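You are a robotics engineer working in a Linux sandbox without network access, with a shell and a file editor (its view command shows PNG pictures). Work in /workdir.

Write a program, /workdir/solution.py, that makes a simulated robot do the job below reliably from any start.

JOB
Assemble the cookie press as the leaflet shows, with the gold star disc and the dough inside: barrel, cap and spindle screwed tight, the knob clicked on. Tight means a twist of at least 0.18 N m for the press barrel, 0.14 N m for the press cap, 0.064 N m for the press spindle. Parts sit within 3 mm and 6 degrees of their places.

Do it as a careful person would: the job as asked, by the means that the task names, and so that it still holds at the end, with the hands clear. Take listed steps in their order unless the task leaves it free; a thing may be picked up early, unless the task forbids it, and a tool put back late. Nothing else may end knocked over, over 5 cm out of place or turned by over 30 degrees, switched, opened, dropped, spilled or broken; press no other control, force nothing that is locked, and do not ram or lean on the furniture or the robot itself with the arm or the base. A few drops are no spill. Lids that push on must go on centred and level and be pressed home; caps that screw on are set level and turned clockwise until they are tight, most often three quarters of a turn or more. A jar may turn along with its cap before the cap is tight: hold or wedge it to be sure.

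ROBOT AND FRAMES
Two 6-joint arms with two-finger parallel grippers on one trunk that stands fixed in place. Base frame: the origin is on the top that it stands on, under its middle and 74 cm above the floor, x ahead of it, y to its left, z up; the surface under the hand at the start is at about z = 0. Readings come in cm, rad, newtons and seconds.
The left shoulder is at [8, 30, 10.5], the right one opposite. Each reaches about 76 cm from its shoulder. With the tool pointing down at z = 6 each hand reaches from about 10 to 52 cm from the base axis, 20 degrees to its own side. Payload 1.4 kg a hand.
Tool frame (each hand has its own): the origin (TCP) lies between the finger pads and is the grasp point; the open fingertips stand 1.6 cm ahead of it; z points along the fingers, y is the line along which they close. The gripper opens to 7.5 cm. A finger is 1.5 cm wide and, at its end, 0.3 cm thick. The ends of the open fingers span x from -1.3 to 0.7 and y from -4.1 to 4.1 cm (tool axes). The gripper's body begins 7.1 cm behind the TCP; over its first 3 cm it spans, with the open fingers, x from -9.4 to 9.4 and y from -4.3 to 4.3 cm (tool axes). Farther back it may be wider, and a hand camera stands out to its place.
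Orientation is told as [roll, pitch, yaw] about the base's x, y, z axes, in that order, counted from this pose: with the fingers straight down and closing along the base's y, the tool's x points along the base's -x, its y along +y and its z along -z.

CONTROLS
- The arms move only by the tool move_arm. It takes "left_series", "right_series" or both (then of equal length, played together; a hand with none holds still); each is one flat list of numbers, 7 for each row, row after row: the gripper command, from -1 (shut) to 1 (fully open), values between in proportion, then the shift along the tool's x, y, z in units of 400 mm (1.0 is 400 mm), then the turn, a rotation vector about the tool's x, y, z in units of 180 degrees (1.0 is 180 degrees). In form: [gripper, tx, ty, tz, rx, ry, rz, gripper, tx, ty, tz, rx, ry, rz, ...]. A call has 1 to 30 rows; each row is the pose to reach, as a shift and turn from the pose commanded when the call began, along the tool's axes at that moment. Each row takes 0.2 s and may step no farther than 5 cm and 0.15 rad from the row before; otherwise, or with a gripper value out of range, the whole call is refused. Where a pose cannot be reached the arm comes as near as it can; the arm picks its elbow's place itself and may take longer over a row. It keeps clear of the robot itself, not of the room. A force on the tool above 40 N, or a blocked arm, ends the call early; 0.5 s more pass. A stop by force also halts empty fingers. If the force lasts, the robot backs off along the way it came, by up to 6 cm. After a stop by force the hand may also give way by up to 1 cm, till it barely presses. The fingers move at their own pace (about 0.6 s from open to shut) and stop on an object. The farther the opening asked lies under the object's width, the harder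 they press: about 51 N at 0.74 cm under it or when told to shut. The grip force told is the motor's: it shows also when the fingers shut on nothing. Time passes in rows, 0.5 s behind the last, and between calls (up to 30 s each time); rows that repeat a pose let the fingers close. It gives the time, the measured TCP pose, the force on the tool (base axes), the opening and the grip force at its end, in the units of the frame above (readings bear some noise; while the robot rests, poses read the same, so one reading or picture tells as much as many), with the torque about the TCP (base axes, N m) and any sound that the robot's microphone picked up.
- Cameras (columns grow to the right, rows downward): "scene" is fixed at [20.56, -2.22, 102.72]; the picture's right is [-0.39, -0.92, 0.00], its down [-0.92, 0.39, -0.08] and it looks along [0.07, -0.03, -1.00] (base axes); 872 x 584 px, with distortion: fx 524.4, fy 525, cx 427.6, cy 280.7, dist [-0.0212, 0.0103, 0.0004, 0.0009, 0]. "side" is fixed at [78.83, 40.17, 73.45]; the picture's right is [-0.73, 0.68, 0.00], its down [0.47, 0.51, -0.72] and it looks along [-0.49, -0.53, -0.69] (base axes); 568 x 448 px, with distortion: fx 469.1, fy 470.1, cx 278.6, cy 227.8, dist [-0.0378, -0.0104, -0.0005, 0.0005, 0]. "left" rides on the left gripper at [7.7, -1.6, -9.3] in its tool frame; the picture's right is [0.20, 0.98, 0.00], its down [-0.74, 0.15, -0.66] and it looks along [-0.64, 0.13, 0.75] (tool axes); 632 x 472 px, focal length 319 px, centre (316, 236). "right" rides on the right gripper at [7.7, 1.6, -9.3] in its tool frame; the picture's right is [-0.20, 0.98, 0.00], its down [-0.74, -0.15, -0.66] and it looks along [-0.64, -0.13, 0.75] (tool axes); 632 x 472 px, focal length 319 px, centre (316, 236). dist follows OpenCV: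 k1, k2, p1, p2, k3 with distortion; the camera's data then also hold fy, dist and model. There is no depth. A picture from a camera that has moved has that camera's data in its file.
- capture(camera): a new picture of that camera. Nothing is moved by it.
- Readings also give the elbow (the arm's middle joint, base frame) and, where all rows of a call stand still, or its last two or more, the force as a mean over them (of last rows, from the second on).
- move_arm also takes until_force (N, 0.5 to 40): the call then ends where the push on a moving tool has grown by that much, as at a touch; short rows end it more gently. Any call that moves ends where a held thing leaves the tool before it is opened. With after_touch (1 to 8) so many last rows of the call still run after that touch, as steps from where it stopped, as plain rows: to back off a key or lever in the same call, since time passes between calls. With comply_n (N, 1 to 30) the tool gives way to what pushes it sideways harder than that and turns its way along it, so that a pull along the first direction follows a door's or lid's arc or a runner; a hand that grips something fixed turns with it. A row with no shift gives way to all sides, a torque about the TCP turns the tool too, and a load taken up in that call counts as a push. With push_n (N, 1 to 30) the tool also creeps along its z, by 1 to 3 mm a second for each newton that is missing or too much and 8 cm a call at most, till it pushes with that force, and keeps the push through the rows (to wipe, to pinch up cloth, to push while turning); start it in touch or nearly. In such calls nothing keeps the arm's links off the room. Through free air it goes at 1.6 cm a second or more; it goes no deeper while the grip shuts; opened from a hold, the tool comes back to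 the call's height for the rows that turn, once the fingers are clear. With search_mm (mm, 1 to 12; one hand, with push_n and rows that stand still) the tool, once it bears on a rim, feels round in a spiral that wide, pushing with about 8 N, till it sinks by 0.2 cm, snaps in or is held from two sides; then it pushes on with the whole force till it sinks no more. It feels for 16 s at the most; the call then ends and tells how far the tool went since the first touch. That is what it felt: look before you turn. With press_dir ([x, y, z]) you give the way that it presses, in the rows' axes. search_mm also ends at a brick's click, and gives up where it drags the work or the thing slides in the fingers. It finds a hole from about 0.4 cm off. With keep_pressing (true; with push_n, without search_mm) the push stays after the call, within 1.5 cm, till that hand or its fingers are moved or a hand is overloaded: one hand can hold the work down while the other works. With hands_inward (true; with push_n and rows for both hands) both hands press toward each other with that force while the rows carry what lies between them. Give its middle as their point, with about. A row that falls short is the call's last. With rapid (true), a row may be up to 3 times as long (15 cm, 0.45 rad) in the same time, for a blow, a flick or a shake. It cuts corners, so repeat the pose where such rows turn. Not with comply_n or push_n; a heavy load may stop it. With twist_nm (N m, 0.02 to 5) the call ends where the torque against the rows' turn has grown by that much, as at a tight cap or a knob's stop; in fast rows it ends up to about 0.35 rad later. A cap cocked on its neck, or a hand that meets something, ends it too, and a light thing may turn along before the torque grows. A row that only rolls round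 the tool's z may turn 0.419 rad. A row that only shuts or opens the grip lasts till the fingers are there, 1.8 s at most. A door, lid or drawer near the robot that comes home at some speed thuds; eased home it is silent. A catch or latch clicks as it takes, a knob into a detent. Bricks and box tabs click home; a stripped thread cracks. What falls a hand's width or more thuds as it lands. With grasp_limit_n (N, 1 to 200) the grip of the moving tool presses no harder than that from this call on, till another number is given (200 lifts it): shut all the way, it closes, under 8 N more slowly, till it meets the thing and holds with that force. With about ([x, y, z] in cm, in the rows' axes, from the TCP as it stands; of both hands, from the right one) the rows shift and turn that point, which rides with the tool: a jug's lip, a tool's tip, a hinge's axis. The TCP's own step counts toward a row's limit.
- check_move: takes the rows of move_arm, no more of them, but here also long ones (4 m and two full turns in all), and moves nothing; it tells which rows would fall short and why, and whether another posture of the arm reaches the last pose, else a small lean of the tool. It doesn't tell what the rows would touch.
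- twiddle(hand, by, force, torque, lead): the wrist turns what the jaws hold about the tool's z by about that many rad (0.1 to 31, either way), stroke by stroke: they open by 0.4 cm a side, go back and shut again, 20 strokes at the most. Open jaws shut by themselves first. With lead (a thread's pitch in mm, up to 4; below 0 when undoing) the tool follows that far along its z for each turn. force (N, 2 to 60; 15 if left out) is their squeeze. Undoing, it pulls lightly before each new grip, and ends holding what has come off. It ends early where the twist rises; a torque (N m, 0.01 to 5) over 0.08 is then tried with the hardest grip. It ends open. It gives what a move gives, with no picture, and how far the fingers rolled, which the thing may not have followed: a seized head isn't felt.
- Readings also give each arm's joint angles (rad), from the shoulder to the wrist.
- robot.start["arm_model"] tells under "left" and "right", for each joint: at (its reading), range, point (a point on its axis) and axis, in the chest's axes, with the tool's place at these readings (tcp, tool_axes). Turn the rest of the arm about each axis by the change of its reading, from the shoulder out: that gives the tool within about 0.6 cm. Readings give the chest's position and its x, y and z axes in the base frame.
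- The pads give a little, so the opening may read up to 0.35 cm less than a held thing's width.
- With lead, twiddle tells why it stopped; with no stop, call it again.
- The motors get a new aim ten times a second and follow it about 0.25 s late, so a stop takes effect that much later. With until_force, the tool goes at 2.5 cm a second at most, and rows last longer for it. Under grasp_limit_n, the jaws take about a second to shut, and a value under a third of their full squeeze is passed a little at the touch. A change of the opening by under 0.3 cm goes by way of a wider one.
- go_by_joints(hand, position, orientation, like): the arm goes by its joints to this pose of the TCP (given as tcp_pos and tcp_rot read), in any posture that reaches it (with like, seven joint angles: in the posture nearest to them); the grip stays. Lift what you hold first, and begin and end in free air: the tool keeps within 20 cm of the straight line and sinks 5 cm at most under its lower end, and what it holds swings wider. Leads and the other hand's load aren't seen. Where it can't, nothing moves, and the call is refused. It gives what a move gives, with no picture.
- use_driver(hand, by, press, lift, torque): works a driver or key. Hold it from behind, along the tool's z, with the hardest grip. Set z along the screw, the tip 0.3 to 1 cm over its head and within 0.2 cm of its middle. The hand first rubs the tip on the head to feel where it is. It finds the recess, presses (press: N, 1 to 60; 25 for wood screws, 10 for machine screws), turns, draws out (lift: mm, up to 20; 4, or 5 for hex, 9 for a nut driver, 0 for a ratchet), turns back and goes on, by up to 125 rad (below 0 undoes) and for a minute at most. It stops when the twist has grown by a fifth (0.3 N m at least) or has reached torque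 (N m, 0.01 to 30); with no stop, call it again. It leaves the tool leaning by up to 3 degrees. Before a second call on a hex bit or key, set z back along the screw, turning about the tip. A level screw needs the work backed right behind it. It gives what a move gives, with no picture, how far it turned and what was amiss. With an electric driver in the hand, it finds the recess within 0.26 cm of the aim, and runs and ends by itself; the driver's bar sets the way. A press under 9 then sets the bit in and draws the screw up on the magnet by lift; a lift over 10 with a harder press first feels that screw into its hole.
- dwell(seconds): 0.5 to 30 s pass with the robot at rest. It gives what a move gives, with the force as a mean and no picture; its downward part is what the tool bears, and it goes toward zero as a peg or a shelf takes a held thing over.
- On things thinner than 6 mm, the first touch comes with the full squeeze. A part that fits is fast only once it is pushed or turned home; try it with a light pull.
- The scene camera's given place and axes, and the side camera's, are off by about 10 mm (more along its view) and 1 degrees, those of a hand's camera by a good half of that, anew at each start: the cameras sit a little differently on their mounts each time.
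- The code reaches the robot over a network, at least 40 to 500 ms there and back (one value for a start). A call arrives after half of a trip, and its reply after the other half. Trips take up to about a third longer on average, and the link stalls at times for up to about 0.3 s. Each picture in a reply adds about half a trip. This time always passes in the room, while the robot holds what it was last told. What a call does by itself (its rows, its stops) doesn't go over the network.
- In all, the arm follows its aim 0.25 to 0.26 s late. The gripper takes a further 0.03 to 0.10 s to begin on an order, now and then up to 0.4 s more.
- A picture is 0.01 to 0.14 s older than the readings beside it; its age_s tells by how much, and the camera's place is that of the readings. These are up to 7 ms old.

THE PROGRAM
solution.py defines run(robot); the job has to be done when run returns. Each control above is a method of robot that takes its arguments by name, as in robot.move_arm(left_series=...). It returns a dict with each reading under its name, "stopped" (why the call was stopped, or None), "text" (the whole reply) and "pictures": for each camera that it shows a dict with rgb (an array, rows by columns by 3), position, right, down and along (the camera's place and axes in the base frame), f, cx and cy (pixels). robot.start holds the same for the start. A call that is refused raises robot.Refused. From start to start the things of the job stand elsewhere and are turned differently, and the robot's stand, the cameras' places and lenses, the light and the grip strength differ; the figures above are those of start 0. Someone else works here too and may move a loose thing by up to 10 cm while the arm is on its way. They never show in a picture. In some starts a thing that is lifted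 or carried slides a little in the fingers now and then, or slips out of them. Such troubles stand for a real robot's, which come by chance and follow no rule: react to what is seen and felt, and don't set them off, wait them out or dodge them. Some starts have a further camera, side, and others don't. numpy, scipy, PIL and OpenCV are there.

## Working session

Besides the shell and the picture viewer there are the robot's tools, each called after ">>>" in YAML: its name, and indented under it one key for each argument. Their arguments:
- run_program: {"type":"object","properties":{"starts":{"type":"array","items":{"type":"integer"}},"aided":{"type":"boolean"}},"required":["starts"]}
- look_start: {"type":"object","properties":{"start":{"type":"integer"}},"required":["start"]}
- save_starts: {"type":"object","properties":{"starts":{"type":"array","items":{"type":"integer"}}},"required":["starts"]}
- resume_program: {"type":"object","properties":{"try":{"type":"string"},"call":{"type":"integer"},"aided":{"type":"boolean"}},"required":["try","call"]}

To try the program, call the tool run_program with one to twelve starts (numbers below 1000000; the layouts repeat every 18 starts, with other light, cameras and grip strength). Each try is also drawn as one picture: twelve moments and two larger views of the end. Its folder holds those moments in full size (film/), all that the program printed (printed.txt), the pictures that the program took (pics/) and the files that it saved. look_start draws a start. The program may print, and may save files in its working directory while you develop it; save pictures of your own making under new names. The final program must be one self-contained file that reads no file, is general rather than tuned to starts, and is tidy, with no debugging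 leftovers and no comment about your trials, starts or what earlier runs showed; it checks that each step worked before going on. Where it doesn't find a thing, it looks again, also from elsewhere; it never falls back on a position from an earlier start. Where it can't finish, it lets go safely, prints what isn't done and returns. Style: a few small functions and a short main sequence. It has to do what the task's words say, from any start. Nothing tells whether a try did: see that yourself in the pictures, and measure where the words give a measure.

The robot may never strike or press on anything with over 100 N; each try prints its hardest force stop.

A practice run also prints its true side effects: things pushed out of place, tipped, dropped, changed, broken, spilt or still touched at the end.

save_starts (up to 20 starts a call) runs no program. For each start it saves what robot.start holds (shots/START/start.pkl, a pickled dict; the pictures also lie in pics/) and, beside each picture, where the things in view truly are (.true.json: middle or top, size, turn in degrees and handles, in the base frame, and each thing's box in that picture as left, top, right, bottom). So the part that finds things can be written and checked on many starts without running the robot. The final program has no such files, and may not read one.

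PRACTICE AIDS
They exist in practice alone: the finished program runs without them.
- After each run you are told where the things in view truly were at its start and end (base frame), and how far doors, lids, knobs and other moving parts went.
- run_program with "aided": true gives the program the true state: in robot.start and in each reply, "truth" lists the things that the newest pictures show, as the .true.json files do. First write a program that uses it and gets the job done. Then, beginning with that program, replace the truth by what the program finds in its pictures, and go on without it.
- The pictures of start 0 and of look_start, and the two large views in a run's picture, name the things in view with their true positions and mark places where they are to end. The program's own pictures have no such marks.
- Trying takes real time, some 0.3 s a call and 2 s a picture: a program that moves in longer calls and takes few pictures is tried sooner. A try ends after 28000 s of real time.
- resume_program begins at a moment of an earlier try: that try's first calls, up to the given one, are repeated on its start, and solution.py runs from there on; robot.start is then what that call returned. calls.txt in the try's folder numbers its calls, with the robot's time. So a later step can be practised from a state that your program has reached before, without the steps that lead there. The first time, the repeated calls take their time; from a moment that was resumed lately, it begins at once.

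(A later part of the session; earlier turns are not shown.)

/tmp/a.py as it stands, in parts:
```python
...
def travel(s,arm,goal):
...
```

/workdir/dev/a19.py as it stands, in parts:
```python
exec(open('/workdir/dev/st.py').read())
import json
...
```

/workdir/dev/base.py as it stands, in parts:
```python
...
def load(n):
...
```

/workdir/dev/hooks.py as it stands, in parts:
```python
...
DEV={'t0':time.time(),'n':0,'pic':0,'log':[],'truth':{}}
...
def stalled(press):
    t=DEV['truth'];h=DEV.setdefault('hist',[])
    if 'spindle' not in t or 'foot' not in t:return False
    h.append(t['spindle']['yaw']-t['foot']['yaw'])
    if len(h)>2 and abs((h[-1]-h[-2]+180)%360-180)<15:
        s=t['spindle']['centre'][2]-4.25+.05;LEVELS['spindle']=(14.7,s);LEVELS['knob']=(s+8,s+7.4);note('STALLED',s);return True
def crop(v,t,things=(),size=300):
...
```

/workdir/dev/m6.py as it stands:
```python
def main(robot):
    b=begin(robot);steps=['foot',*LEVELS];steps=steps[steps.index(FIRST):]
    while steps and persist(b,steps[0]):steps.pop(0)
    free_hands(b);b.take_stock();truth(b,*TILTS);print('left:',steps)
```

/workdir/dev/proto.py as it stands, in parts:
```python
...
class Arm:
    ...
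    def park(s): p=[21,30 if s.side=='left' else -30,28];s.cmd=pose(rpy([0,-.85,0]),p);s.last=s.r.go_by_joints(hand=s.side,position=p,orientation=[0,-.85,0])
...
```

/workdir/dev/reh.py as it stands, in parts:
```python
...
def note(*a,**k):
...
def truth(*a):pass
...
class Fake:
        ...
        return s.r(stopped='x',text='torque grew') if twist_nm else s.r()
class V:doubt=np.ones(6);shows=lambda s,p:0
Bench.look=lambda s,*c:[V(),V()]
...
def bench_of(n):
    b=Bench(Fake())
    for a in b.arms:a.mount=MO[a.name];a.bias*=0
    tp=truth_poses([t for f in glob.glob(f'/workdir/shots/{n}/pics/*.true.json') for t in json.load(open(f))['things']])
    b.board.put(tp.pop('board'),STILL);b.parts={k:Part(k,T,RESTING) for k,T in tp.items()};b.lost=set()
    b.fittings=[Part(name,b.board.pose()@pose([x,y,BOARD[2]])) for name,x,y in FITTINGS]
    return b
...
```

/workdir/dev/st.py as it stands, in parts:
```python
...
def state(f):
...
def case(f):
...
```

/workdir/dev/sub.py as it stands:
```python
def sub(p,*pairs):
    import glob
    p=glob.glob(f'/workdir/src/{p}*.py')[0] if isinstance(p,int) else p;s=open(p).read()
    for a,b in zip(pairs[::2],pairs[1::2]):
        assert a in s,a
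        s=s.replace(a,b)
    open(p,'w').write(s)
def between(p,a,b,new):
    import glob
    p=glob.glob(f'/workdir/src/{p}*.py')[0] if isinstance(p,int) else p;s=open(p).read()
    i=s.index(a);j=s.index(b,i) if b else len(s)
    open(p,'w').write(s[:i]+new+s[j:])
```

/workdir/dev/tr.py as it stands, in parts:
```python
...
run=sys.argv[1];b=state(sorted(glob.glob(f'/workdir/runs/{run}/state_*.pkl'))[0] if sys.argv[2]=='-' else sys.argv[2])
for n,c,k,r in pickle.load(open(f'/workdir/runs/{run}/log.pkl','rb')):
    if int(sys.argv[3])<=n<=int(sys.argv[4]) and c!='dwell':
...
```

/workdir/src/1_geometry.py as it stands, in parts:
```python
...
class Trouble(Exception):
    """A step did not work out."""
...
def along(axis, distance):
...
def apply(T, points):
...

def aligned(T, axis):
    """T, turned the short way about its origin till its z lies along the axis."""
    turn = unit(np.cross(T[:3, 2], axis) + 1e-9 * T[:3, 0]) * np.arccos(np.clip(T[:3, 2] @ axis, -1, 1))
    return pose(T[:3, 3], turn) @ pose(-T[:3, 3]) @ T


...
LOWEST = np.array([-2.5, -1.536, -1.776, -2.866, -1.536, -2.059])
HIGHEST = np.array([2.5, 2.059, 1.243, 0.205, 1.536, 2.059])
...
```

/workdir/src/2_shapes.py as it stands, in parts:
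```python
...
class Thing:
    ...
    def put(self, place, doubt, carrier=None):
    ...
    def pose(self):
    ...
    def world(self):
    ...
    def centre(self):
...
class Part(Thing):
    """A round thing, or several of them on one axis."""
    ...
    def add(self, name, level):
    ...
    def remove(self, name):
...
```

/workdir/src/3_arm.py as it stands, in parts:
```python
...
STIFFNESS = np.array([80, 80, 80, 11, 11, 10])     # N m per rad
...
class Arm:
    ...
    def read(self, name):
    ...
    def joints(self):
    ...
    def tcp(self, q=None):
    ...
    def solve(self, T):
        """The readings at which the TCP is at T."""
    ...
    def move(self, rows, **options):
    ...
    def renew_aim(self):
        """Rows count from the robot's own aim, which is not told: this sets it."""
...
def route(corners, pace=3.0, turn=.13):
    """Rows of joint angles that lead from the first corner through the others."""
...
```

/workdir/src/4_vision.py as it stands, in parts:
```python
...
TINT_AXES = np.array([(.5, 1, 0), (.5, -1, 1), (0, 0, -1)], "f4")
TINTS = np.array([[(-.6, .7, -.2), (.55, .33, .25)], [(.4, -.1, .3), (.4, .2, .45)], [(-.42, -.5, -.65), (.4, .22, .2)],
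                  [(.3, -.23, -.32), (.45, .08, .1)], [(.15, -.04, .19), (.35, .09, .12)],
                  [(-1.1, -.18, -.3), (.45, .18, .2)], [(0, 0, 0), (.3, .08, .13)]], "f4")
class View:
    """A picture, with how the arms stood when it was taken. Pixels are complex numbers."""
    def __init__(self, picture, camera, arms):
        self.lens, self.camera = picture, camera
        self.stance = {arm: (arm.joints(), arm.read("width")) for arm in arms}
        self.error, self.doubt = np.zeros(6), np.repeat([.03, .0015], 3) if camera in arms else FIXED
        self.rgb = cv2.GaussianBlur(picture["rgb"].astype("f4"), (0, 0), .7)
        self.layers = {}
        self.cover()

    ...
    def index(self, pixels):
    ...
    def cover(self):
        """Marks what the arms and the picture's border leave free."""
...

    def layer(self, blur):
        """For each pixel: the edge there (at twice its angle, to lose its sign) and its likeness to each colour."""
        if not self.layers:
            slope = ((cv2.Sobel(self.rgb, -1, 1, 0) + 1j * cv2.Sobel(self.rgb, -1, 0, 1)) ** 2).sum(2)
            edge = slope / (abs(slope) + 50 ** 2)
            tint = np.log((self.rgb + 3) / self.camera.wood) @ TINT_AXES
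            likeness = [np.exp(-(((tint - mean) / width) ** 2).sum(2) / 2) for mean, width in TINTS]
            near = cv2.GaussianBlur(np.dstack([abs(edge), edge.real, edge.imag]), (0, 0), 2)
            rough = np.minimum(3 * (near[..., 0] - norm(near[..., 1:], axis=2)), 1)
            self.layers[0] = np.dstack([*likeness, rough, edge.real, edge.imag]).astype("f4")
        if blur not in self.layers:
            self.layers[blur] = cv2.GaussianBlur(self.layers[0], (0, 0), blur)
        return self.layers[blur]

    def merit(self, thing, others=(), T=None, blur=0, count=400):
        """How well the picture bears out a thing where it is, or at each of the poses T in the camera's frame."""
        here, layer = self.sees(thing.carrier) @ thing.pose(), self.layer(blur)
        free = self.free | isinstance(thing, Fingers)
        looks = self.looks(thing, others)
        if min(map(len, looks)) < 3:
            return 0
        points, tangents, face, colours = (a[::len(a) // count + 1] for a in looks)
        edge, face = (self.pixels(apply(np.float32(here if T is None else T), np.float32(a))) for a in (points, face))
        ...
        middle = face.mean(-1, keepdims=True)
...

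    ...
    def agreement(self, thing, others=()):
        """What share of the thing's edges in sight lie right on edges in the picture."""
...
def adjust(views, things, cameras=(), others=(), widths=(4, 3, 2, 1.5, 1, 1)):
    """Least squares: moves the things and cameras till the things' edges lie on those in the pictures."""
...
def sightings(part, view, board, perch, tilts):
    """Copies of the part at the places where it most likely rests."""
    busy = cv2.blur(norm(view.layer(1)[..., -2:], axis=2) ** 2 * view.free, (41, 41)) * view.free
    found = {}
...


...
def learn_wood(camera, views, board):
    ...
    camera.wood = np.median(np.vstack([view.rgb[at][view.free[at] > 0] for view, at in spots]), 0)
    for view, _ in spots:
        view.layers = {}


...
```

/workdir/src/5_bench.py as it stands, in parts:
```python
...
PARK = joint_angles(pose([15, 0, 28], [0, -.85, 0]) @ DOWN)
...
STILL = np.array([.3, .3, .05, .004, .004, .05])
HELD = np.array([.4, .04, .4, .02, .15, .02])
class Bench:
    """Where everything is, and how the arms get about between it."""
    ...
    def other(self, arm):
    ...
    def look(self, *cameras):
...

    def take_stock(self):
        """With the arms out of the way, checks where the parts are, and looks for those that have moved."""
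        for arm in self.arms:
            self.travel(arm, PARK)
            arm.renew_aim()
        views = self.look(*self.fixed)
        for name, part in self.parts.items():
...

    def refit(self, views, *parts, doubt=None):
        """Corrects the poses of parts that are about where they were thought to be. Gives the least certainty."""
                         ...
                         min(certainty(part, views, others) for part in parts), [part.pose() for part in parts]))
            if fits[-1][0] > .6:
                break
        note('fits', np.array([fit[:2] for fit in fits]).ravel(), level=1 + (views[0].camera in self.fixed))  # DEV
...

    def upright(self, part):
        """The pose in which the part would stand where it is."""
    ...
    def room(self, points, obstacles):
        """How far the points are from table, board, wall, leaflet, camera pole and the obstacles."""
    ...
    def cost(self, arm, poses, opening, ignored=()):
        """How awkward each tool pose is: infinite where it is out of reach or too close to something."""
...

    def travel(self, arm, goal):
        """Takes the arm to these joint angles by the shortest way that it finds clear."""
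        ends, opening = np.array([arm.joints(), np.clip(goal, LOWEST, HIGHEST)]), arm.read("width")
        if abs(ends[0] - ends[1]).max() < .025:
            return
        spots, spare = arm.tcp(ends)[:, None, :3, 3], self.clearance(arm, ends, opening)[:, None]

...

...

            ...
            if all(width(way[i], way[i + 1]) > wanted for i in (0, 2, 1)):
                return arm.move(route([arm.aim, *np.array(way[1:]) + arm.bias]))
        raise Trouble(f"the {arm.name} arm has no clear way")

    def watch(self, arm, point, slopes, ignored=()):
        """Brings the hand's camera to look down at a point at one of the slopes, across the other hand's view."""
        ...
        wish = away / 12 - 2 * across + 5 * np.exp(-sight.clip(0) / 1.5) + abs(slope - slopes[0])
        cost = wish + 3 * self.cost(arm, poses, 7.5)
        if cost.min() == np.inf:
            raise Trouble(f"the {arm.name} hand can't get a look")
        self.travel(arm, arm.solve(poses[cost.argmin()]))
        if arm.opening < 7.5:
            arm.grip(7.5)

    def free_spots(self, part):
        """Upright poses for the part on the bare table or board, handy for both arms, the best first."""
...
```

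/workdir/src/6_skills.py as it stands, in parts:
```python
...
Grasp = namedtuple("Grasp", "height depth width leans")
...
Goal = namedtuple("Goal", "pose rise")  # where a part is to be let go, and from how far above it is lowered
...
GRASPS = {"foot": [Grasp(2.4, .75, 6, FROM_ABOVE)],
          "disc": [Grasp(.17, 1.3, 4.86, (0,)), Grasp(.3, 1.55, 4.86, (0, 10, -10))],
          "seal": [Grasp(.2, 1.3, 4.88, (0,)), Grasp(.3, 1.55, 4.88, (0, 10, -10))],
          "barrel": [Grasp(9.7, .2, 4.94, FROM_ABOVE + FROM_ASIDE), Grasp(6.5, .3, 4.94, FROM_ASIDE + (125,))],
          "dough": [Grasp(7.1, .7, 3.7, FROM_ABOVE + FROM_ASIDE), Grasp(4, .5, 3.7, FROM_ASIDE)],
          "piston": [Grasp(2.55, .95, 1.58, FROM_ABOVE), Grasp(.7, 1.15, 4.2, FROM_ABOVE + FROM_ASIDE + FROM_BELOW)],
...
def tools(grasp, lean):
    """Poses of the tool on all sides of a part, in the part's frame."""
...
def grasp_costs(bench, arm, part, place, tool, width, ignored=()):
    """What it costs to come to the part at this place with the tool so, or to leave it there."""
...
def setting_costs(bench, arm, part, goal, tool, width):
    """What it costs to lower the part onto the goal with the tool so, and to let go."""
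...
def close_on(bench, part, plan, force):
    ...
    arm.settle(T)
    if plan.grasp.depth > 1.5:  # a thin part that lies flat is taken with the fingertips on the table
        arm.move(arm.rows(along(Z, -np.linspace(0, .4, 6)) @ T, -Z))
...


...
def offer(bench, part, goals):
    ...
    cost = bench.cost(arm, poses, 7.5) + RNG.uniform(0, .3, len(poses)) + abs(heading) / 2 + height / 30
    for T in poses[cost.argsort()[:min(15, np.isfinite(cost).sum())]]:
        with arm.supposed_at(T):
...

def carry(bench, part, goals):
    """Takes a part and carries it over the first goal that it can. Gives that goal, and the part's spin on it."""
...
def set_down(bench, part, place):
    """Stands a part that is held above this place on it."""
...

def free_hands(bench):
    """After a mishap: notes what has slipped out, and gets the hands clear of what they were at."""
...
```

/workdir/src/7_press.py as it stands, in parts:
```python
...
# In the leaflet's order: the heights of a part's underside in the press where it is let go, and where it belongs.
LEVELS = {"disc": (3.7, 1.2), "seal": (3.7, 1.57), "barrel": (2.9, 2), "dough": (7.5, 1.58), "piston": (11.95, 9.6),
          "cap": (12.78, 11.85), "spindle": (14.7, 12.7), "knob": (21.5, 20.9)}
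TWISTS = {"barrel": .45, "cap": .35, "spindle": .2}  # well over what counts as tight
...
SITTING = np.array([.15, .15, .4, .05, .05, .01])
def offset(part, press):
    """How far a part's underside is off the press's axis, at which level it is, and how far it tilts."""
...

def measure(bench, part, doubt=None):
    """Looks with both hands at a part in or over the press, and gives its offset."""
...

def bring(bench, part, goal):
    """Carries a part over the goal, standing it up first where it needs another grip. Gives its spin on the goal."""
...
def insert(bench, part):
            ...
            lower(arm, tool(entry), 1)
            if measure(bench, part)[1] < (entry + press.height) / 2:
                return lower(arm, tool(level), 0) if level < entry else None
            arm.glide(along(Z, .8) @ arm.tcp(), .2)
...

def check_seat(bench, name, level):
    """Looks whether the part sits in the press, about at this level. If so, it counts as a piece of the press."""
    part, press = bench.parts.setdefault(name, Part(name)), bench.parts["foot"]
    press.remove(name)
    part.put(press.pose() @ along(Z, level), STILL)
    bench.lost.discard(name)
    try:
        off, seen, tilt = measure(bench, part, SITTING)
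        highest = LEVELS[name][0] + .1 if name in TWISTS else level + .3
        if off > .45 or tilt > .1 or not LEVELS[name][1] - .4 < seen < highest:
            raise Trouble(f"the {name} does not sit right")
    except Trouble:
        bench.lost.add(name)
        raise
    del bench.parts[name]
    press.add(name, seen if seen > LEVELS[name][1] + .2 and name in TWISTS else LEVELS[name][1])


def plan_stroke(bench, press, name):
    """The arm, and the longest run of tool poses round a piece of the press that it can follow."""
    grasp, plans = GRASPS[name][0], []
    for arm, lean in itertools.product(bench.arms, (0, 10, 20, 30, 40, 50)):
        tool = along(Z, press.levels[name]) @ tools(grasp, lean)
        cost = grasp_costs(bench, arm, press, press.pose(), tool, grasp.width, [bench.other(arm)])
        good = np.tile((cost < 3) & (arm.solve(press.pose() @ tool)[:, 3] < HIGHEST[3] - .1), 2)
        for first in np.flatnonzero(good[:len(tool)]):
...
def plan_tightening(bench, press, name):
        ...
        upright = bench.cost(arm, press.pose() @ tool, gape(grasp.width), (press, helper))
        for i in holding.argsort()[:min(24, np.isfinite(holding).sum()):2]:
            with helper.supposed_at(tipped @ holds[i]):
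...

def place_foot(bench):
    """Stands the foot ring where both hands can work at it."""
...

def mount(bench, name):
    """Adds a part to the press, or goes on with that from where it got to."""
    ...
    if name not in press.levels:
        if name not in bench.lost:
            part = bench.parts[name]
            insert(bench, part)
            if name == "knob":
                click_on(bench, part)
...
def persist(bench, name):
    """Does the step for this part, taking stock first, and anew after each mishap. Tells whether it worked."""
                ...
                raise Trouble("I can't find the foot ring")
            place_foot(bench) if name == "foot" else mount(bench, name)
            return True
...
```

```bash
cd /workdir && cat > /tmp/e.py <<'E'
exec(open('/workdir/dev/sub.py').read())
between(4,'    def layer(self, blur):','    def merit(','''    @functools.lru_cache(24)
    def layer(self, blur):
        """For each pixel: its likeness to each colour, and the edge there (at twice its angle, to lose its sign)."""
        if blur:
            return cv2.GaussianBlur(self.layer(0).astype("f4"), (0, 0), blur).astype("f2")
        slope = ((cv2.Sobel(self.rgb, -1, 1, 0) + 1j * cv2.Sobel(self.rgb, -1, 0, 1)) ** 2).sum(2)
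        edge = slope / (abs(slope) + 50 ** 2)
        tint = np.log((self.rgb + 3) / self.camera.wood) @ TINT_AXES
        likeness = [np.exp((tint - mean) ** 2 @ (-.5 / width ** 2)) for mean, width in TINTS]
        near = cv2.GaussianBlur(np.dstack([abs(edge), edge.real, edge.imag]), (0, 0), 2)
        rough = np.minimum(3 * (near[..., 0] - np.hypot(near[..., 1], near[..., 2])), 1)
        return np.dstack([*likeness, rough, edge.real, edge.imag]).round(3).astype("f2")

''')
sub(4,'        self.layers = {}\n        self.cover()','        self.cover()','''    for view, _ in spots:
        view.layers = {}
''','''    View.layer.cache_clear()
''','norm(view.layer(1)[..., -2:], axis=2) ** 2','norm(view.layer(1)[..., -2:].astype("f4"), axis=2) ** 2')
sub(5,'''            if fits[-1][0] > .6:
''','''            if fits[-1][0] > (.5 if max(norm(part.error[:3]) for part in parts) < .17 else .63):
''','''    def take_stock(self):
        """With the arms out of the way, checks where the parts are, and looks for those that have moved."""
        for arm in self.arms:
            self.travel(arm, PARK)
            arm.renew_aim()
''','''    def park(self):
        """Takes the arms out of the way, first the one that has less far to go."""
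        for arm in sorted(self.arms, key=lambda arm: norm(arm.joints() - PARK)):
            self.travel(arm, PARK)

    def take_stock(self):
        """Checks where the parts are, and looks for those that have moved."""
        self.park()
        for arm in self.arms:
            arm.renew_aim()
''')
sub(5,'''    def travel(self, arm, goal):
        """Takes the arm to these joint angles by the shortest way that it finds clear."""
        ends, opening = np.array([arm.joints(), np.clip(goal, LOWEST, HIGHEST)]), arm.read("width")
        if abs(ends[0] - ends[1]).max() < .025:
            return
''','''    def travel(self, arm, *goals):
        """Takes the arm to the first of these sets of joint angles to which there is a way."""
        if goals and abs(goals[0] - arm.joints()).max() < .025:
            return
        for goal in goals:
            if way := self.way(arm, goal):
                return arm.move(route([arm.aim, *way + arm.bias]))
        raise Trouble(f"the {arm.name} arm has no clear way")

    def way(self, arm, goal):
        """The corners of the shortest clear way to these joint angles that it finds, if any."""
        ends, opening = np.array([arm.joints(), np.clip(goal, LOWEST, HIGHEST)]), arm.read("width")
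''','''                return arm.move(route([arm.aim, *np.array(way[1:]) + arm.bias]))
        raise Trouble(f"the {arm.name} arm has no clear way")
''','''                return way[1:]
''','''        if cost.min() == np.inf:
            raise Trouble(f"the {arm.name} hand can't get a look")
        self.travel(arm, arm.solve(poses[cost.argmin()]))
''','''        self.travel(arm, *arm.solve(poses[best(cost, 30)[::3]]))
''','cost = wish + 3 * self.cost(arm, poses, 7.5)','cost = wish + 3 * self.cost(arm, poses, 7.5) + norm(arm.solve(poses) - PARK, axis=1) / 4')
sub(1,'def aligned(','''def best(cost, count):
    """The indices of so many of the lowest costs, as far as they are finite."""
    return cost.argsort()[:min(count, np.isfinite(cost).sum())]


def aligned(''')
sub(6,'cost.argsort()[:min(15, np.isfinite(cost).sum())]','best(cost, 15)','Grasp(.17, 1.3, 4.86, (0,))','Grasp(.17, 1.3, 4.86, (0, 10, 20))','Grasp(.2, 1.3, 4.88, (0,))','Grasp(.2, 1.3, 4.88, (0, 10, 20))',
'def free_hands(','''def put_handy(bench, part):
    """Stands a part where both hands can work at it."""
    goal, spin = carry(bench, part, [Goal(spot, 2) for spot in bench.free_spots(part)])
    set_down(bench, part, goal.pose @ spin)


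def free_hands(''')
sub(7,'holding.argsort()[:min(24, np.isfinite(holding).sum()):2]','best(holding, 24)[::2]',
'''            if measure(bench, part)[1] < (entry + press.height) / 2:
''','''            off, seen, _ = measure(bench, part)
            if off < .15 and seen < entry + .25:
''')
between(7,'def measure(','def bring(','''def look_at_press(bench, part):
    """Views of the top of the press from both hands."""
    press = bench.parts["foot"]
    mouth = apply(press.pose(), (press.height + .5) * Z)[0]
    for arm in bench.arms:
        if norm(arm.tcp()[:3, 3] - mouth) > 20:
            alone = norm(bench.other(arm).tcp()[:3, 3] - mouth) > 20
            bench.watch(arm, mouth, [1.2, 1, .7, .4] if alone else [.5, .3, .7, .9], (part, press))
    return bench.look(*bench.arms)


def measure(bench, part):
    """Looks at a part that is held over the press, and gives its offset."""
    press, views = bench.parts["foot"], look_at_press(bench, part)
    views[part.carrier is bench.arms[0]].doubt *= 5
    press.put(bench.upright(press), STILL)
    if bench.refit(views, part, press) < .2:
        raise Trouble(f"I don't see the {part.name} at the press")
    note('measure', np.array(offset(part, press)))  # DEV
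    truth(bench, 'foot', part.name)  # DEV
    return offset(part, press)


''')
between(7,'def check_seat(','def plan_stroke(','''def check_seat(bench, name, level):
    """Looks whether the part sits in the press, about at this level. If so, it counts as a piece of the press."""
    part, press = bench.parts.setdefault(name, Part(name)), bench.parts["foot"]
    bench.lost.add(name)
    press.add(name, level)
    try:
        views = look_at_press(bench, part)
        bench.park()
        views += bench.look(bench.fixed[0])
        bench.refit(views, press)
    finally:
        press.remove(name)
    part.put(press.pose() @ along(Z, level), SITTING)
    adjust(views, [part, press], widths=(3, 2, 1.5, 1))
    off, seen, tilt = offset(part, press)
    note('seat', name, np.array([off, seen, tilt]), np.array([view.merit(part, [press]) for view in views]))  # DEV
    truth(bench, 'foot', part.name)  # DEV
    if max(view.merit(part, [press]) for view in views) < .35 or off > .45 or tilt > .1 or abs(seen - level) > .3:
        raise Trouble(f"the {name} does not sit right")
    bench.lost.remove(name)
    del bench.parts[name]
    press.add(name, level)


''')
between(7,'def place_foot(','def mount(','')
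sub(7,'place_foot(bench) if name','put_handy(bench, bench.parts["foot"]) if name')
E
python3 /tmp/e.py; cat > dev/t12.py <<'E'
"""seat check statistics on recorded cases"""
exec(open('/workdir/dev/st.py').read())
import json,os
def scene_after(run,f,b):
    t=os.path.getmtime(f)
    L=pickle.load(open(f'{run}/log.pkl','rb'));n=int(f.split('case_')[1][:4])
    calls=[l.split() for l in open(run+'/calls.txt')]
    return None
def test(b,views,name,level):
    press=copy.copy(b.parts['foot']);b.parts['foot']=press;part=Part(name);b.lost.add(name);press.add(name,level);b.refit(views,press);press.remove(name)
    part.put(press.pose()@along(Z,level),SITTING);adjust(views,[part,press],widths=(3,2,1.5,1));o=np.array(offset(part,press))-[0,level,0]
    return f"{name} {o} m{np.array([v.merit(part,[press]) for v in views])} a{np.array([v.agreement(part,[press]) for v in views])}"
for run in sorted(glob.glob('runs/03[12]*')):
    last=None
    for f in sorted(glob.glob(run+'/case_*.pkl')):
        st,vs,ps,k=pickle.load(open(f,'rb'))
        if len(ps)==2 and ps[0]['carrier']:last=f
        if len(ps)==2 and not ps[0]['carrier'] and last:
            b,views,(part,press),k=case(f);name=part.name;level=offset(part,press)[1]
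            print(f[5:],'POS',test(b,views,name,level))
            nxt=[*LEVELS][[*LEVELS].index(name)+1];b.parts['foot'].add(name,level)
            print('    ABSENT',test(b,views,nxt,LEVELS[nxt][nxt not in TWISTS]))
            if name not in TWISTS:b,views,_,k=case(last);print('    HELD',test(b,views,name,level))
E
/usr/bin/time -f "%es %MkB" python3 dev/t12.py
```

```text
bash: /usr/bin/time: No such file or directory
```

```bash
cd /workdir && time python3 dev/t12.py | sed 's/_start//;s/case_//'
```

```text
03118/0490_cap.pkl POS cap [0.02 0.1  0.  ] m[1.29 0.97] a[0.6  0.65]
    ABSENT spindle [ 0.02 -0.03  0.  ] m[ 0.03 -0.01] a[0.12 0.07]
03118/0647_cap.pkl POS cap [0.03 0.2  0.01] m[1.28 1.26] a[0.57 0.52]
    ABSENT spindle [ 0.01 -0.08  0.  ] m[-0.08 -0.03] a[0.09 0.06]
03118/0747_cap.pkl POS cap [0.03 0.09 0.  ] m[1.23 1.28] a[0.53 0.57]
    ABSENT spindle [ 0.03 -0.03  0.  ] m[-0.01  0.05] a[0.13 0.23]
03218/0131_disc.pkl POS disc [0.09 0.02 0.01] m[0.   0.57] a[0.   0.49]
    ABSENT seal [ 0.02 -0.13  0.02] m[0.76 0.16] a[0.45 0.16]
    HELD disc [ 0. -0.  0.] m[ 0.   -0.17] a[0.   0.13]
03218/0172_disc.pkl POS disc [ 0.06 -0.02  0.01] m[1.03 0.36] a[0.66 0.43]
    ABSENT seal [ 0.04 -0.04  0.  ] m[0.19 0.2 ] a[0.16 0.23]
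    HELD disc [ 0.01 -0.05  0.  ] m[ 0.   -0.12] a[0.   0.12]
03218/0217_seal.pkl POS seal [0.03 0.04 0.01] m[0.68 0.53] a[0.35 0.43]
    ABSENT barrel [ 0.01 -0.    0.01] m[-0.05  0.1 ] a[0.1  0.14]
    HELD seal [ 0.01 -0.08  0.  ] m[0.2 0. ] a[0.26 0.11]
03218/0267_barrel.pkl POS barrel [ 0.03 -0.06  0.  ] m[1.1  1.06] a[0.64 0.53]
    ABSENT dough [0.02 0.01 0.  ] m[0 0] a[0 0]
03218/0359_barrel.pkl POS barrel [ 0.06 -0.    0.  ] m[0.69 1.13] a[0.47 0.59]
    ABSENT dough [0.01 0.   0.  ] m[-0.08  0.  ] a[0.03 0.  ]
03220/0132_disc.pkl POS disc [ 0.14 -0.01  0.03] m[0.6  1.08] a[0.5  0.65]
    ABSENT seal [0.02 0.01 0.  ] m[0.06 0.34] a[0.15 0.2 ]
    HELD disc [ 0.02 -0.05  0.  ] m[ 0.14 -0.02] a[0.27 0.11]
03220/0176_seal.pkl POS seal [0.03 0.02 0.02] m[0.36 0.66] a[0.36 0.51]
    ABSENT barrel [ 0.02 -0.05  0.  ] m[-0.11 -0.  ] a[0.12 0.14]
    HELD seal [0.   0.03 0.  ] m[0.19 0.05] a[0.2  0.13]
03220/0235_barrel.pkl POS barrel [ 0.02 -0.09  0.  ] m[1.07 1.27] a[0.63 0.65]
    ABSENT dough [0.02 0.01 0.  ] m[0 0] a[0 0]
03220/0355_barrel.pkl POS barrel [ 0.07 -0.01  0.  ] m[1.17 1.24] a[0.57 0.61]
    ABSENT dough [0.01 0.05 0.01] m[0 0] a[0.3 0. ]
03220/0450_dough.pkl POS dough [ 0.01 -0.05  0.01] m[-0.14  0.  ] a[0.24 0.  ]
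    ABSENT piston [ 0.   -0.01  0.  ] m[-0.28 -0.44] a[0.07 0.03]
    HELD dough [ 0.01 -0.02  0.  ] m[-0.34  0.  ] a[0.04 0.  ]
03220/0493_dough.pkl POS dough [ 0.   -0.04  0.  ] m[0.36 0.  ] a[0.22 0.  ]
    ABSENT piston [ 0. -0.  0.] m[-0.39 -0.42] a[0.03 0.09]
    HELD dough [ 0.01 -0.03  0.  ] m[-0.33  0.  ] a[0.05 0.  ]
03220/0535_dough.pkl POS dough [ 0.   -0.17  0.01] m[0 0] a[0.26 0.  ]
    ABSENT piston [ 0.01 -0.03  0.  ] m[-0.33 -0.39] a[0.03 0.09]
    HELD dough [ 0.01 -0.02  0.  ] m[-0.35  0.  ] a[0.05 0.  ]
03227/0155_disc.pkl POS disc [ 0.1  -0.06  0.  ] m[0.53 0.43] a[0.45 0.43]
    ABSENT seal [ 0.05 -0.08  0.  ] m[0.16 0.12] a[0.25 0.24]
    HELD disc [ 0.01 -0.1   0.01] m[ 0.19 -0.19] a[0.32 0.17]
03227/0202_seal.pkl POS seal [ 0.08 -0.    0.02] m[0.33 0.59] a[0.39 0.54]
    ABSENT barrel [ 0.02 -0.    0.  ] m[-0.05  0.2 ] a[0.15 0.14]
    HELD seal [0.03 0.01 0.  ] m[0.28 0.08] a[0.29 0.15]
03227/0254_barrel.pkl POS barrel [ 0.03 -0.08  0.  ] m[1.04 1.22] a[0.69 0.64]
    ABSENT dough [0.01 0.01 0.  ] m[0 0] a[0 0]
03227/0346_barrel.pkl POS barrel [ 0.09 -0.08  0.01] m[0.72 0.84] a[0.59 0.78]
    ABSENT dough [0. 0. 0.] m[-0.11  0.  ] a[0.03 0.  ]
03227/0438_dough.pkl POS dough [ 0.01 -0.02  0.  ] m[ 0.   -0.13] a[0.   0.26]
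    ABSENT piston [ 0.01 -0.02  0.  ] m[-0.18 -0.53] a[0.09 0.1 ]
    HELD dough [ 0.01 -0.01  0.  ] m[ 0.   -0.13] a[0.   0.04]
03227/0479_dough.pkl POS dough [0.02 0.07 0.  ] m[0.18 0.  ] a[0.26 0.  ]
    ABSENT piston [ 0. -0.  0.] m[-0.38 -0.58] a[0.1  0.04]
    HELD dough [ 0.01 -0.01  0.  ] m[ 0.   -0.11] a[0.   0.04]
03227/0519_dough.pkl POS dough [ 0.01 -0.15  0.  ] m[0 0] a[0.27 0.  ]
    ABSENT piston [ 0.   -0.01  0.  ] m[-0.35 -0.52] a[0.06 0.03]
    HELD dough [ 0.01 -0.01  0.  ] m[ 0.   -0.11] a[0.   0.04]
real	0m34.523s
user	0m31.881s
sys	0m0.890s
```

```bash
cd /workdir && cat > /tmp/e.py <<'E'
exec(open('/workdir/dev/sub.py').read())
sub(4,'if min(map(len, looks)) < 3:','if min(map(len, looks)) < 8:')
sub(7,'adjust(views, [part, press], widths=(3, 2, 1.5, 1))','adjust(views, [part, press])',
'''    if max(view.merit(part, [press]) for view in views) < .35 or off > .45 or tilt > .1 or abs(seen - level) > .3:
        raise Trouble(f"the {name} does not sit right")
''','''    if max(view.merit(part, [press]) for view in views) < .33:
        raise Trouble(f"I don't see the {name} in the press")
    start, seat = LEVELS[name]
    if off > .45 or tilt > .1 or not seat - .35 < seen < (start if name in TWISTS else seat) + .35:
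        raise Trouble(f"the {name} does not sit right")
''','''    del bench.parts[name]
    press.add(name, level)
''','''    del bench.parts[name]
    press.add(name, level if abs(seen - level) < .35 else seen)
''','''        if name not in bench.lost:
            part = bench.parts[name]
''','''        part = bench.parts[name]
        if part.carrier or name not in bench.lost and offset(part, press)[0] > 2:
''')
E
python3 /tmp/e.py; cat > /tmp/a.py <<'E'
exec(open('/workdir/dev/t12.py').read().split('for run in')[0])
for s,i in (20,-9),(27,-8):
    fs=sorted(glob.glob(f'runs/032_start{s}/pics/*scene.png'))
    for f in fs[i],fs[-1],fs[-2]:
        b,views,_,k=case(sorted(glob.glob(f'runs/032_start{s}/case*dough.pkl'))[-3]);b.link.reading=state(f'032_start{s}/state_dough0').link.reading
        d=json.load(open(f[:-3]+'json'));d['rgb']=cv2.imread(f)[...,::-1].copy()
        print(f,test(b,views+[View(d,b.fixed[0],b.arms)],'dough',1.58))
b,views,_,k=case('runs/032_start18/case_0131_disc.pkl');b.parts['foot'].add('disc',1.2);print(test(b,views,'seal',1.57))
E
python3 /tmp/a.py; python3 dev/reh.py 3 5
```

```text
runs/032_start20/pics/435_scene.png dough [ 0.02 -0.05  0.01] m[-0.15  0.    0.23] a[0.27 0.   0.28]
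runs/032_start20/pics/608_scene.png dough [ 0.06 -0.1   0.01] m[-0.17  0.    0.52] a[0.22 0.   0.6 ]
runs/032_start20/pics/577_scene.png dough [ 0.06 -0.1   0.01] m[-0.17  0.    0.52] a[0.22 0.   0.6 ]
runs/032_start27/pics/431_scene.png dough [0.08 0.01 0.02] m[ 0.   -0.2   0.23] a[0.   0.24 0.31]
runs/032_start27/pics/592_scene.png dough [0.12 0.01 0.02] m[ 0.   -0.19  0.72] a[0.   0.26 0.68]
runs/032_start27/pics/564_scene.png dough [0.13 0.01 0.02] m[ 0.   -0.14  0.73] a[0.   0.24 0.68]
seal [ 0.02 -0.13  0.02] m[0.   0.17] a[0.45 0.16]
L 3 8s |foot r-0/0.5 [ 20. -13.] |disc l-0/2.5                               ~~~~~^^^^^^^^^^^^^
  File "/workdir/src/7_press.py", line 225, in mount
    check_seat(bench, name, start if name in TWISTS else seat)
    ~~~~~~~~~~^^^^^^^^^^^^^^^^^^^^^^^^^^^^^^^^^^^^^^^^^^^^^^^^
  File "/workdir/src/7_press.py", line 85, in check_seat
    views += bench.look(bench.fixed[0])
                        ~~~~~~~~~~~^^^
IndexError: list index out of range

At the disc: I find no way to handle the disc.
At the disc: I find no way to handle the disc.
At the disc: I find no way to handle the disc.
At the seal: I find no way to handle the seal.
At the seal: I find no way to handle the seal.
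At the seal: I find no way to handle the seal.
At the barrel: the barrel does not go in.
At the barrel: the barrel does not go in.
At the barrel: the barrel does not go in.
At the dough: the dough does not go in.
At the dough: the dough does not go in.
At the dough: the dough does not go in.
At the piston: the piston does not go in.
At the piston: the piston does not go in.
At the piston: the piston does not go in.
At the cap: the cap does not go in.
At the cap: the cap does not go in.
At the cap: the cap does not go in.
At the spindle: the spindle does not go in.
At the spindle: the spindle does not go in.
At the spindle: the spindle does not go in.
L 5 46s |foot l15/1.0 [37. -3.] |disc l10/2.7 !! I find no way to handle the disc !! I find no way to handle the disc !! I find no way to handle the disc |seal l10/2.9 !! I find no way to handle the seal !! I find no way to handle the seal !! I find no way to handle the seal |barr l80/4.2 !! the barrel does not go in !! the barrel does not go in !! the barrel does not go in |doug r80/3.0 !! the dough does not go in !! the dough does not go in !! the dough does not go in |pist r25/1.7 !! the piston does not go in !! the piston does not go in !! the piston does not go in |cap r-30/2.9 !! the cap does not go in !! the cap does not go in !! the cap does not go in |spin r65/2.1 !! the spindle does not go in !! the spindle does not go in !! the spindle does not go in |knob r145/4.2 Hl35/2.8                               ~~~~~^^^^^^^^^^^^^
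  File "/workdir/src/7_press.py", line 225, in mount
    check_seat(bench, name, start if name in TWISTS else seat)
    ~~~~~~~~~~^^^^^^^^^^^^^^^^^^^^^^^^^^^^^^^^^^^^^^^^^^^^^^^^
  File "/workdir/src/7_press.py", line 85, in check_seat
    views += bench.look(bench.fixed[0])
                        ~~~~~~~~~~~^^^
IndexError: list index out of range
```

```bash
cd /workdir && cat > /tmp/e.py <<'E'
exec(open('/workdir/dev/sub.py').read())
sub(7,'if off < .15 and seen < entry + .25:','if seen < entry + .25 and (off < .15 or level < entry):')
sub('/workdir/dev/reh.py','shows=lambda s,p:0','shows=lambda s,p:0;merit=lambda *a:1\nadjust=lambda *a,**k:0;STIFFNESS=STIFFNESS*1000','    b=Bench(Fake())','    b=Bench(Fake());b.fixed=[0]')
E
python3 /tmp/e.py; cat > /tmp/a.py <<'E'
import sys;sys.argv=['x']
exec(open('/workdir/dev/reh.py').read())
b=bench_of(5);persist(b,'foot');print({k:p.centre().round() for k,p in b.parts.items()})
p=b.parts['disc'];goal=Goal(b.parts['foot'].pose()@along(Z,3.7),.9)
for arm in b.arms:
  for g in GRASPS['disc']:
    for lean in g.leans:
        t=tools(g,lean);c=grasp_costs(b,arm,p,p.world(),t,g.width);print(arm.name,lean,c.min(),setting_costs(b,arm,p,goal,t,g.width).min())
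E
python3 /tmp/a.py
```

```text
{'foot': array([37., -3.,  3.]), 'disc': array([30., 13.,  3.]), 'seal': array([38., 12.,  3.]), 'dough': array([ 21., -17.,   2.]), 'piston': array([ 46., -33.,   3.]), 'barrel': array([20.,  0.,  2.]), 'cap': array([ 36., -16.,   3.]), 'spindle': array([ 38., -33.,   2.]), 'knob': array([ 19., -36.,   1.]), 'slit disc': array([30., 21.,  3.])}
right 0 inf 1.9039040530320703
right 10 inf inf
right 20 inf inf
right 0 inf 1.2271796425514125
right 10 inf 1.3357561723244842
right -10 inf 1.3156941766578296
left 0 0.24648873856858425 2.495487918411025
left 10 0.265080183045895 inf
left 20 0.29982160318858053 inf
left 0 0.16458488036347474 2.120599347817509
left 10 0.1670709953359512 1.3877248138297067
left -10 0.1723487721087338 1.4825454715045927
```

```bash
cd /workdir && cat > /tmp/e.py <<'E'
exec(open('/workdir/dev/sub.py').read())
sub(7,'"disc": (3.7, 1.2), "seal": (3.7, 1.57)','"disc": (3.85, 1.2), "seal": (3.85, 1.57)')
sub(6,'    if plan.grasp.depth > 1.5:  # a thin part that lies flat is taken with the fingertips on the table','    if bench.room(part.centre(), []) < .6:  # a thin part that lies flat is taken with the fingertips on the table')
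E
python3 /tmp/e.py; python3 dev/reh.py 3 5 | cut -c1-600; python3 dev/build.py dev/m6.py runs/032_start27/state_dough1.pkl; (for i in 1 2 3 4 5 6; do sleep 200; ps -eo pcpu,rss,etimes,cmd --sort=-pcpu | head -3 | cut -c1-120; done > /tmp/ps.txt 2>&1 &)
```

```text
    return ufunc.reduce(obj, axis, dtype, out, **passkwargs)
           ~~~~~~~~~~~~^^^^^^^^^^^^^^^^^^^^^^^^^^^^^^^^^^^^^
ValueError: setting an array element with a sequence. The requested array has an inhomogeneous shape after 1 dimensions. The detected shape was (5,) + inhomogeneous part.

    return ufunc.reduce(obj, axis, dtype, out, **passkwargs)
           ~~~~~~~~~~~~^^^^^^^^^^^^^^^^^^^^^^^^^^^^^^^^^^^^^
ValueError: setting an array element with a sequence. The requested array has an inhomogeneous shape after 1 dimensions. The detected shape was (5,) + inhomogeneous part.

resume at call 472
```

```bash
cd /workdir && sed -i 's/bench.room(part.centre(), \[\]) < .6:  # a thin part that lies flat is taken/bench.room(part.centre()[None], []) < .6:  # what lies flat is taken/' src/6_skills.py && sed -i 's/(s+8,s+7.4)/(s+8.2,s+7.4)/' dev/hooks.py && python3 dev/reh.py 3 5 | cut -c1-600; python3 dev/build.py dev/m6.py runs/032_start27/state_dough1.pkl
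```

```text
At the seal: the right arm has no clear way.
At the seal: the right arm has no clear way.
At the seal: the right arm has no clear way.
L 3 55s |foot r-0/0.5 [ 20. -13.] |disc l-0/2.2 |seal l10/2.2 !! the right arm has no clear way !! the right arm has no clear way !! the right arm has no clear way |barr l-95/3.3 Hr-65/3.0 r-0/-25.0 r-0/0.0 l80/3.2 |doug r25/1.8 |pist r15/1.5 |cap r15/3.2 r-0/-23.0 r10/0.0 l80/3.6 |spin l95/4.3 l30/-2.2 l30/0.0 r70/3.6 |knob l35/1.6
L 5 32s |foot l15/1.0 [37. -3.] |disc l10/2.3 |seal l10/2.3 |barr r80/4.2 r20/-12.5 r20/0.0 l80/3.5 |doug r80/2.9 |pist r25/1.7 |cap r-30/2.7 r20/-10.5 r30/0.0 l80/3.6 |spin r65/2.2 r50/-6.8 r30/0.0 l70/3.3 |knob r145/4.2 Hl35/3.1
resume at call 472
```

>>> resume_program:
  try: "032_start27"
  call: 472
  aided: true

```text
start 27: the program ran to its end; ended at 2320 s after 713 calls; force stops 0; side effects: none; picture: runs/033_start27/film.png
truly, at the start (base frame, cm): press foot ring middle [33.5, -33.6, 2.9], turned -163.0 degrees; star disc middle [29.8, 13.7, 2.8], turned -90.0 degrees; sealing ring middle [37.8, 12.2, 2.8], turned -90.0 degrees; dough roll middle [44.4, 11.8, 5.2], turned -102.0 degrees; press piston middle [27.5, -12.3, 2.8], turned -126.0 degrees; press barrel middle [48.3, -2.9, 6.7], turned -46.0 degrees; press cap middle [45.2, -18.7, 2.7], turned -106.0 degrees; press spindle middle [22.9, -31.1, 4.3], turned 134.0 degrees; press knob middle [36.3, -14.2, 2.6], turned -22.0 degrees; slit disc middle [29.8, 21.7, 2.8], turned -90.0 degrees; cookie press board middle [42.2, -1.3, 2.1], turned -90.0 degrees; leaflet middle [70.1, -4.5, 13.3], turned -90.0 degrees
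truly, at the end (base frame, cm): press foot ring middle [20.7, -1.5, 1.7], turned 151.0 degrees; press barrel middle [20.7, -1.5, 7.5], turned -131.0 degrees; press cap middle [20.7, -1.5, 13.3], turned -14.0 degrees; press spindle middle [20.7, -1.5, 17.3], turned 58.0 degrees; press knob middle [20.7, -1.5, 21.9], turned -70.0 degrees; slit disc middle [29.8, 21.7, 2.8], turned -90.0 degrees
left: []
took 2638 calls 1185
```

```bash
cd /workdir; cat /tmp/ps.txt | tail -9; cat > dev/n.sh <<'E'
#!/bin/bash
# n.sh run [pattern]: condensed notes
grep -v -E "^  " /workdir/runs/$1/notes.txt | grep -E "${2:-TROUBLE|SAVED|seat|TRUE|stroke|press |ODD|STALLED|close_on|measure|Error}" | sed 's/\] ax \[[^]]*\]/]/g;s/  */ /g' | cut -c1-${3:-170}
E
chmod +x dev/n.sh; dev/n.sh 033_start27 "TROUBLE|SAVED|seat|press |ODD|STALLED|close_on|Error"
```

```text
%CPU   RSS ELAPSED CMD
 0.3     0   20606 [kdamond.0]
%CPU   RSS ELAPSED CMD
 0.3     0   20806 [kdamond.0]
%CPU   RSS ELAPSED CMD
 0.3     0   21006 [kdamond.0]
[504 1336s] SAVED dough0
[514 1353s] seat dough [0.08 1.68 0.01] [0.24 0. 0.67]
[523 1361s] SAVED piston0
[523 1363s] close_on piston right 1.44 lean 15.00 h 2.55 [ 26.91 -11.96 2.78]
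[567 1434s] seat piston [0.08 9.63 0.01] [0.42 0.67 0.77]
[577 1442s] SAVED cap0
[577 1444s] close_on cap right 1.98 lean 15.00 h 1 [ 44.61 -18.39 2.76]
[621 1521s] seat cap [ 0.04 12.78 0.01] [1.24 0.96 0.74]
[628 1527s] SAVED cap_on
[628 1527s] close_on foot left -18.75 lean 10.00 h 1 [20.14 1.45 7.85]
[732 1781s] seat cap [ 0.01 11.89 0.01] [1.08 1.39 0.71]
[739 1788s] SAVED cap_down
[739 1790s] close_on foot left 0 lean 30.00 h 1 [21.19 1.82 7.47]
[749 1811s] close_on foot right 3.52 lean 75.00 h 2.40 [22.34 4.51 8.33]
[767 1882s] ODD {'stopped': 'stopped in row 10 (left hand): the torque grew by the amount asked; the commanded pose is now the measured one'}
[786 1925s] SAVED spindle0
[786 1926s] close_on spindle left 1.54 lean 65.00 h 6.50 [ 22.26 -30.81 4.29]
[828 2031s] seat spindle [ 0.14 14.66 0.01] [0.77 0.26 0.85]
[836 2039s] SAVED spindle_on
[836 2039s] close_on foot left -5.50 lean 20.00 h 6.50 [20.88 1.93 11.73]
[1065 2448s] STALLED 13.10
[1075 2461s] seat spindle [ 0.11 12.88 0.01] [ 0.63 0.33 -0.05]
[1082 2468s] SAVED spindle_down
[1082 2469s] close_on foot left 0 lean 20.00 h 6.50 [20.47 -0.41 10.8 ]
[1090 2480s] close_on foot right 2.75 lean 70.00 h 2.40 [21.29 1.29 11.45]
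[1106 2521s] ODD {'stopped': 'stopped in row 4 (left hand): the torque grew by the amount asked; the commanded pose is now the measured one'}
[1123 2548s] SAVED knob0
[1123 2549s] close_on knob right 1.41 lean 35.00 h 1.70 [ 35.71 -13.87 2.68]
[1155 2596s] ODD {'heard': 'snap'}
[1155 2596s] press 6 [-0.2 -1.3 2.6] [-0.13 0.08 -0.63]
[1157 2600s] press 12 [0.1 0.1 9.7] [-0.18 0.08 -0.71]
[1159 2605s] press 18 [ 0.5 -0.9 11.4] [-0.32 -0.1 -0.83]
[1161 2609s] press 24 [ 1.1 0.1 18. ] [-0.36 -0.07 -1.31]
[1163 2613s] press 30 [ 1. 0.7 24.6] [-0.46 -0.13 -1.47]
[1165 2617s] press 36 [ 0.3 -1.3 27.6] [-0.4 -0.21 -1.54]
[1177 2632s] seat knob [ 0.02 20.5 0.02] [1.25 1.42 1.4 ]
```

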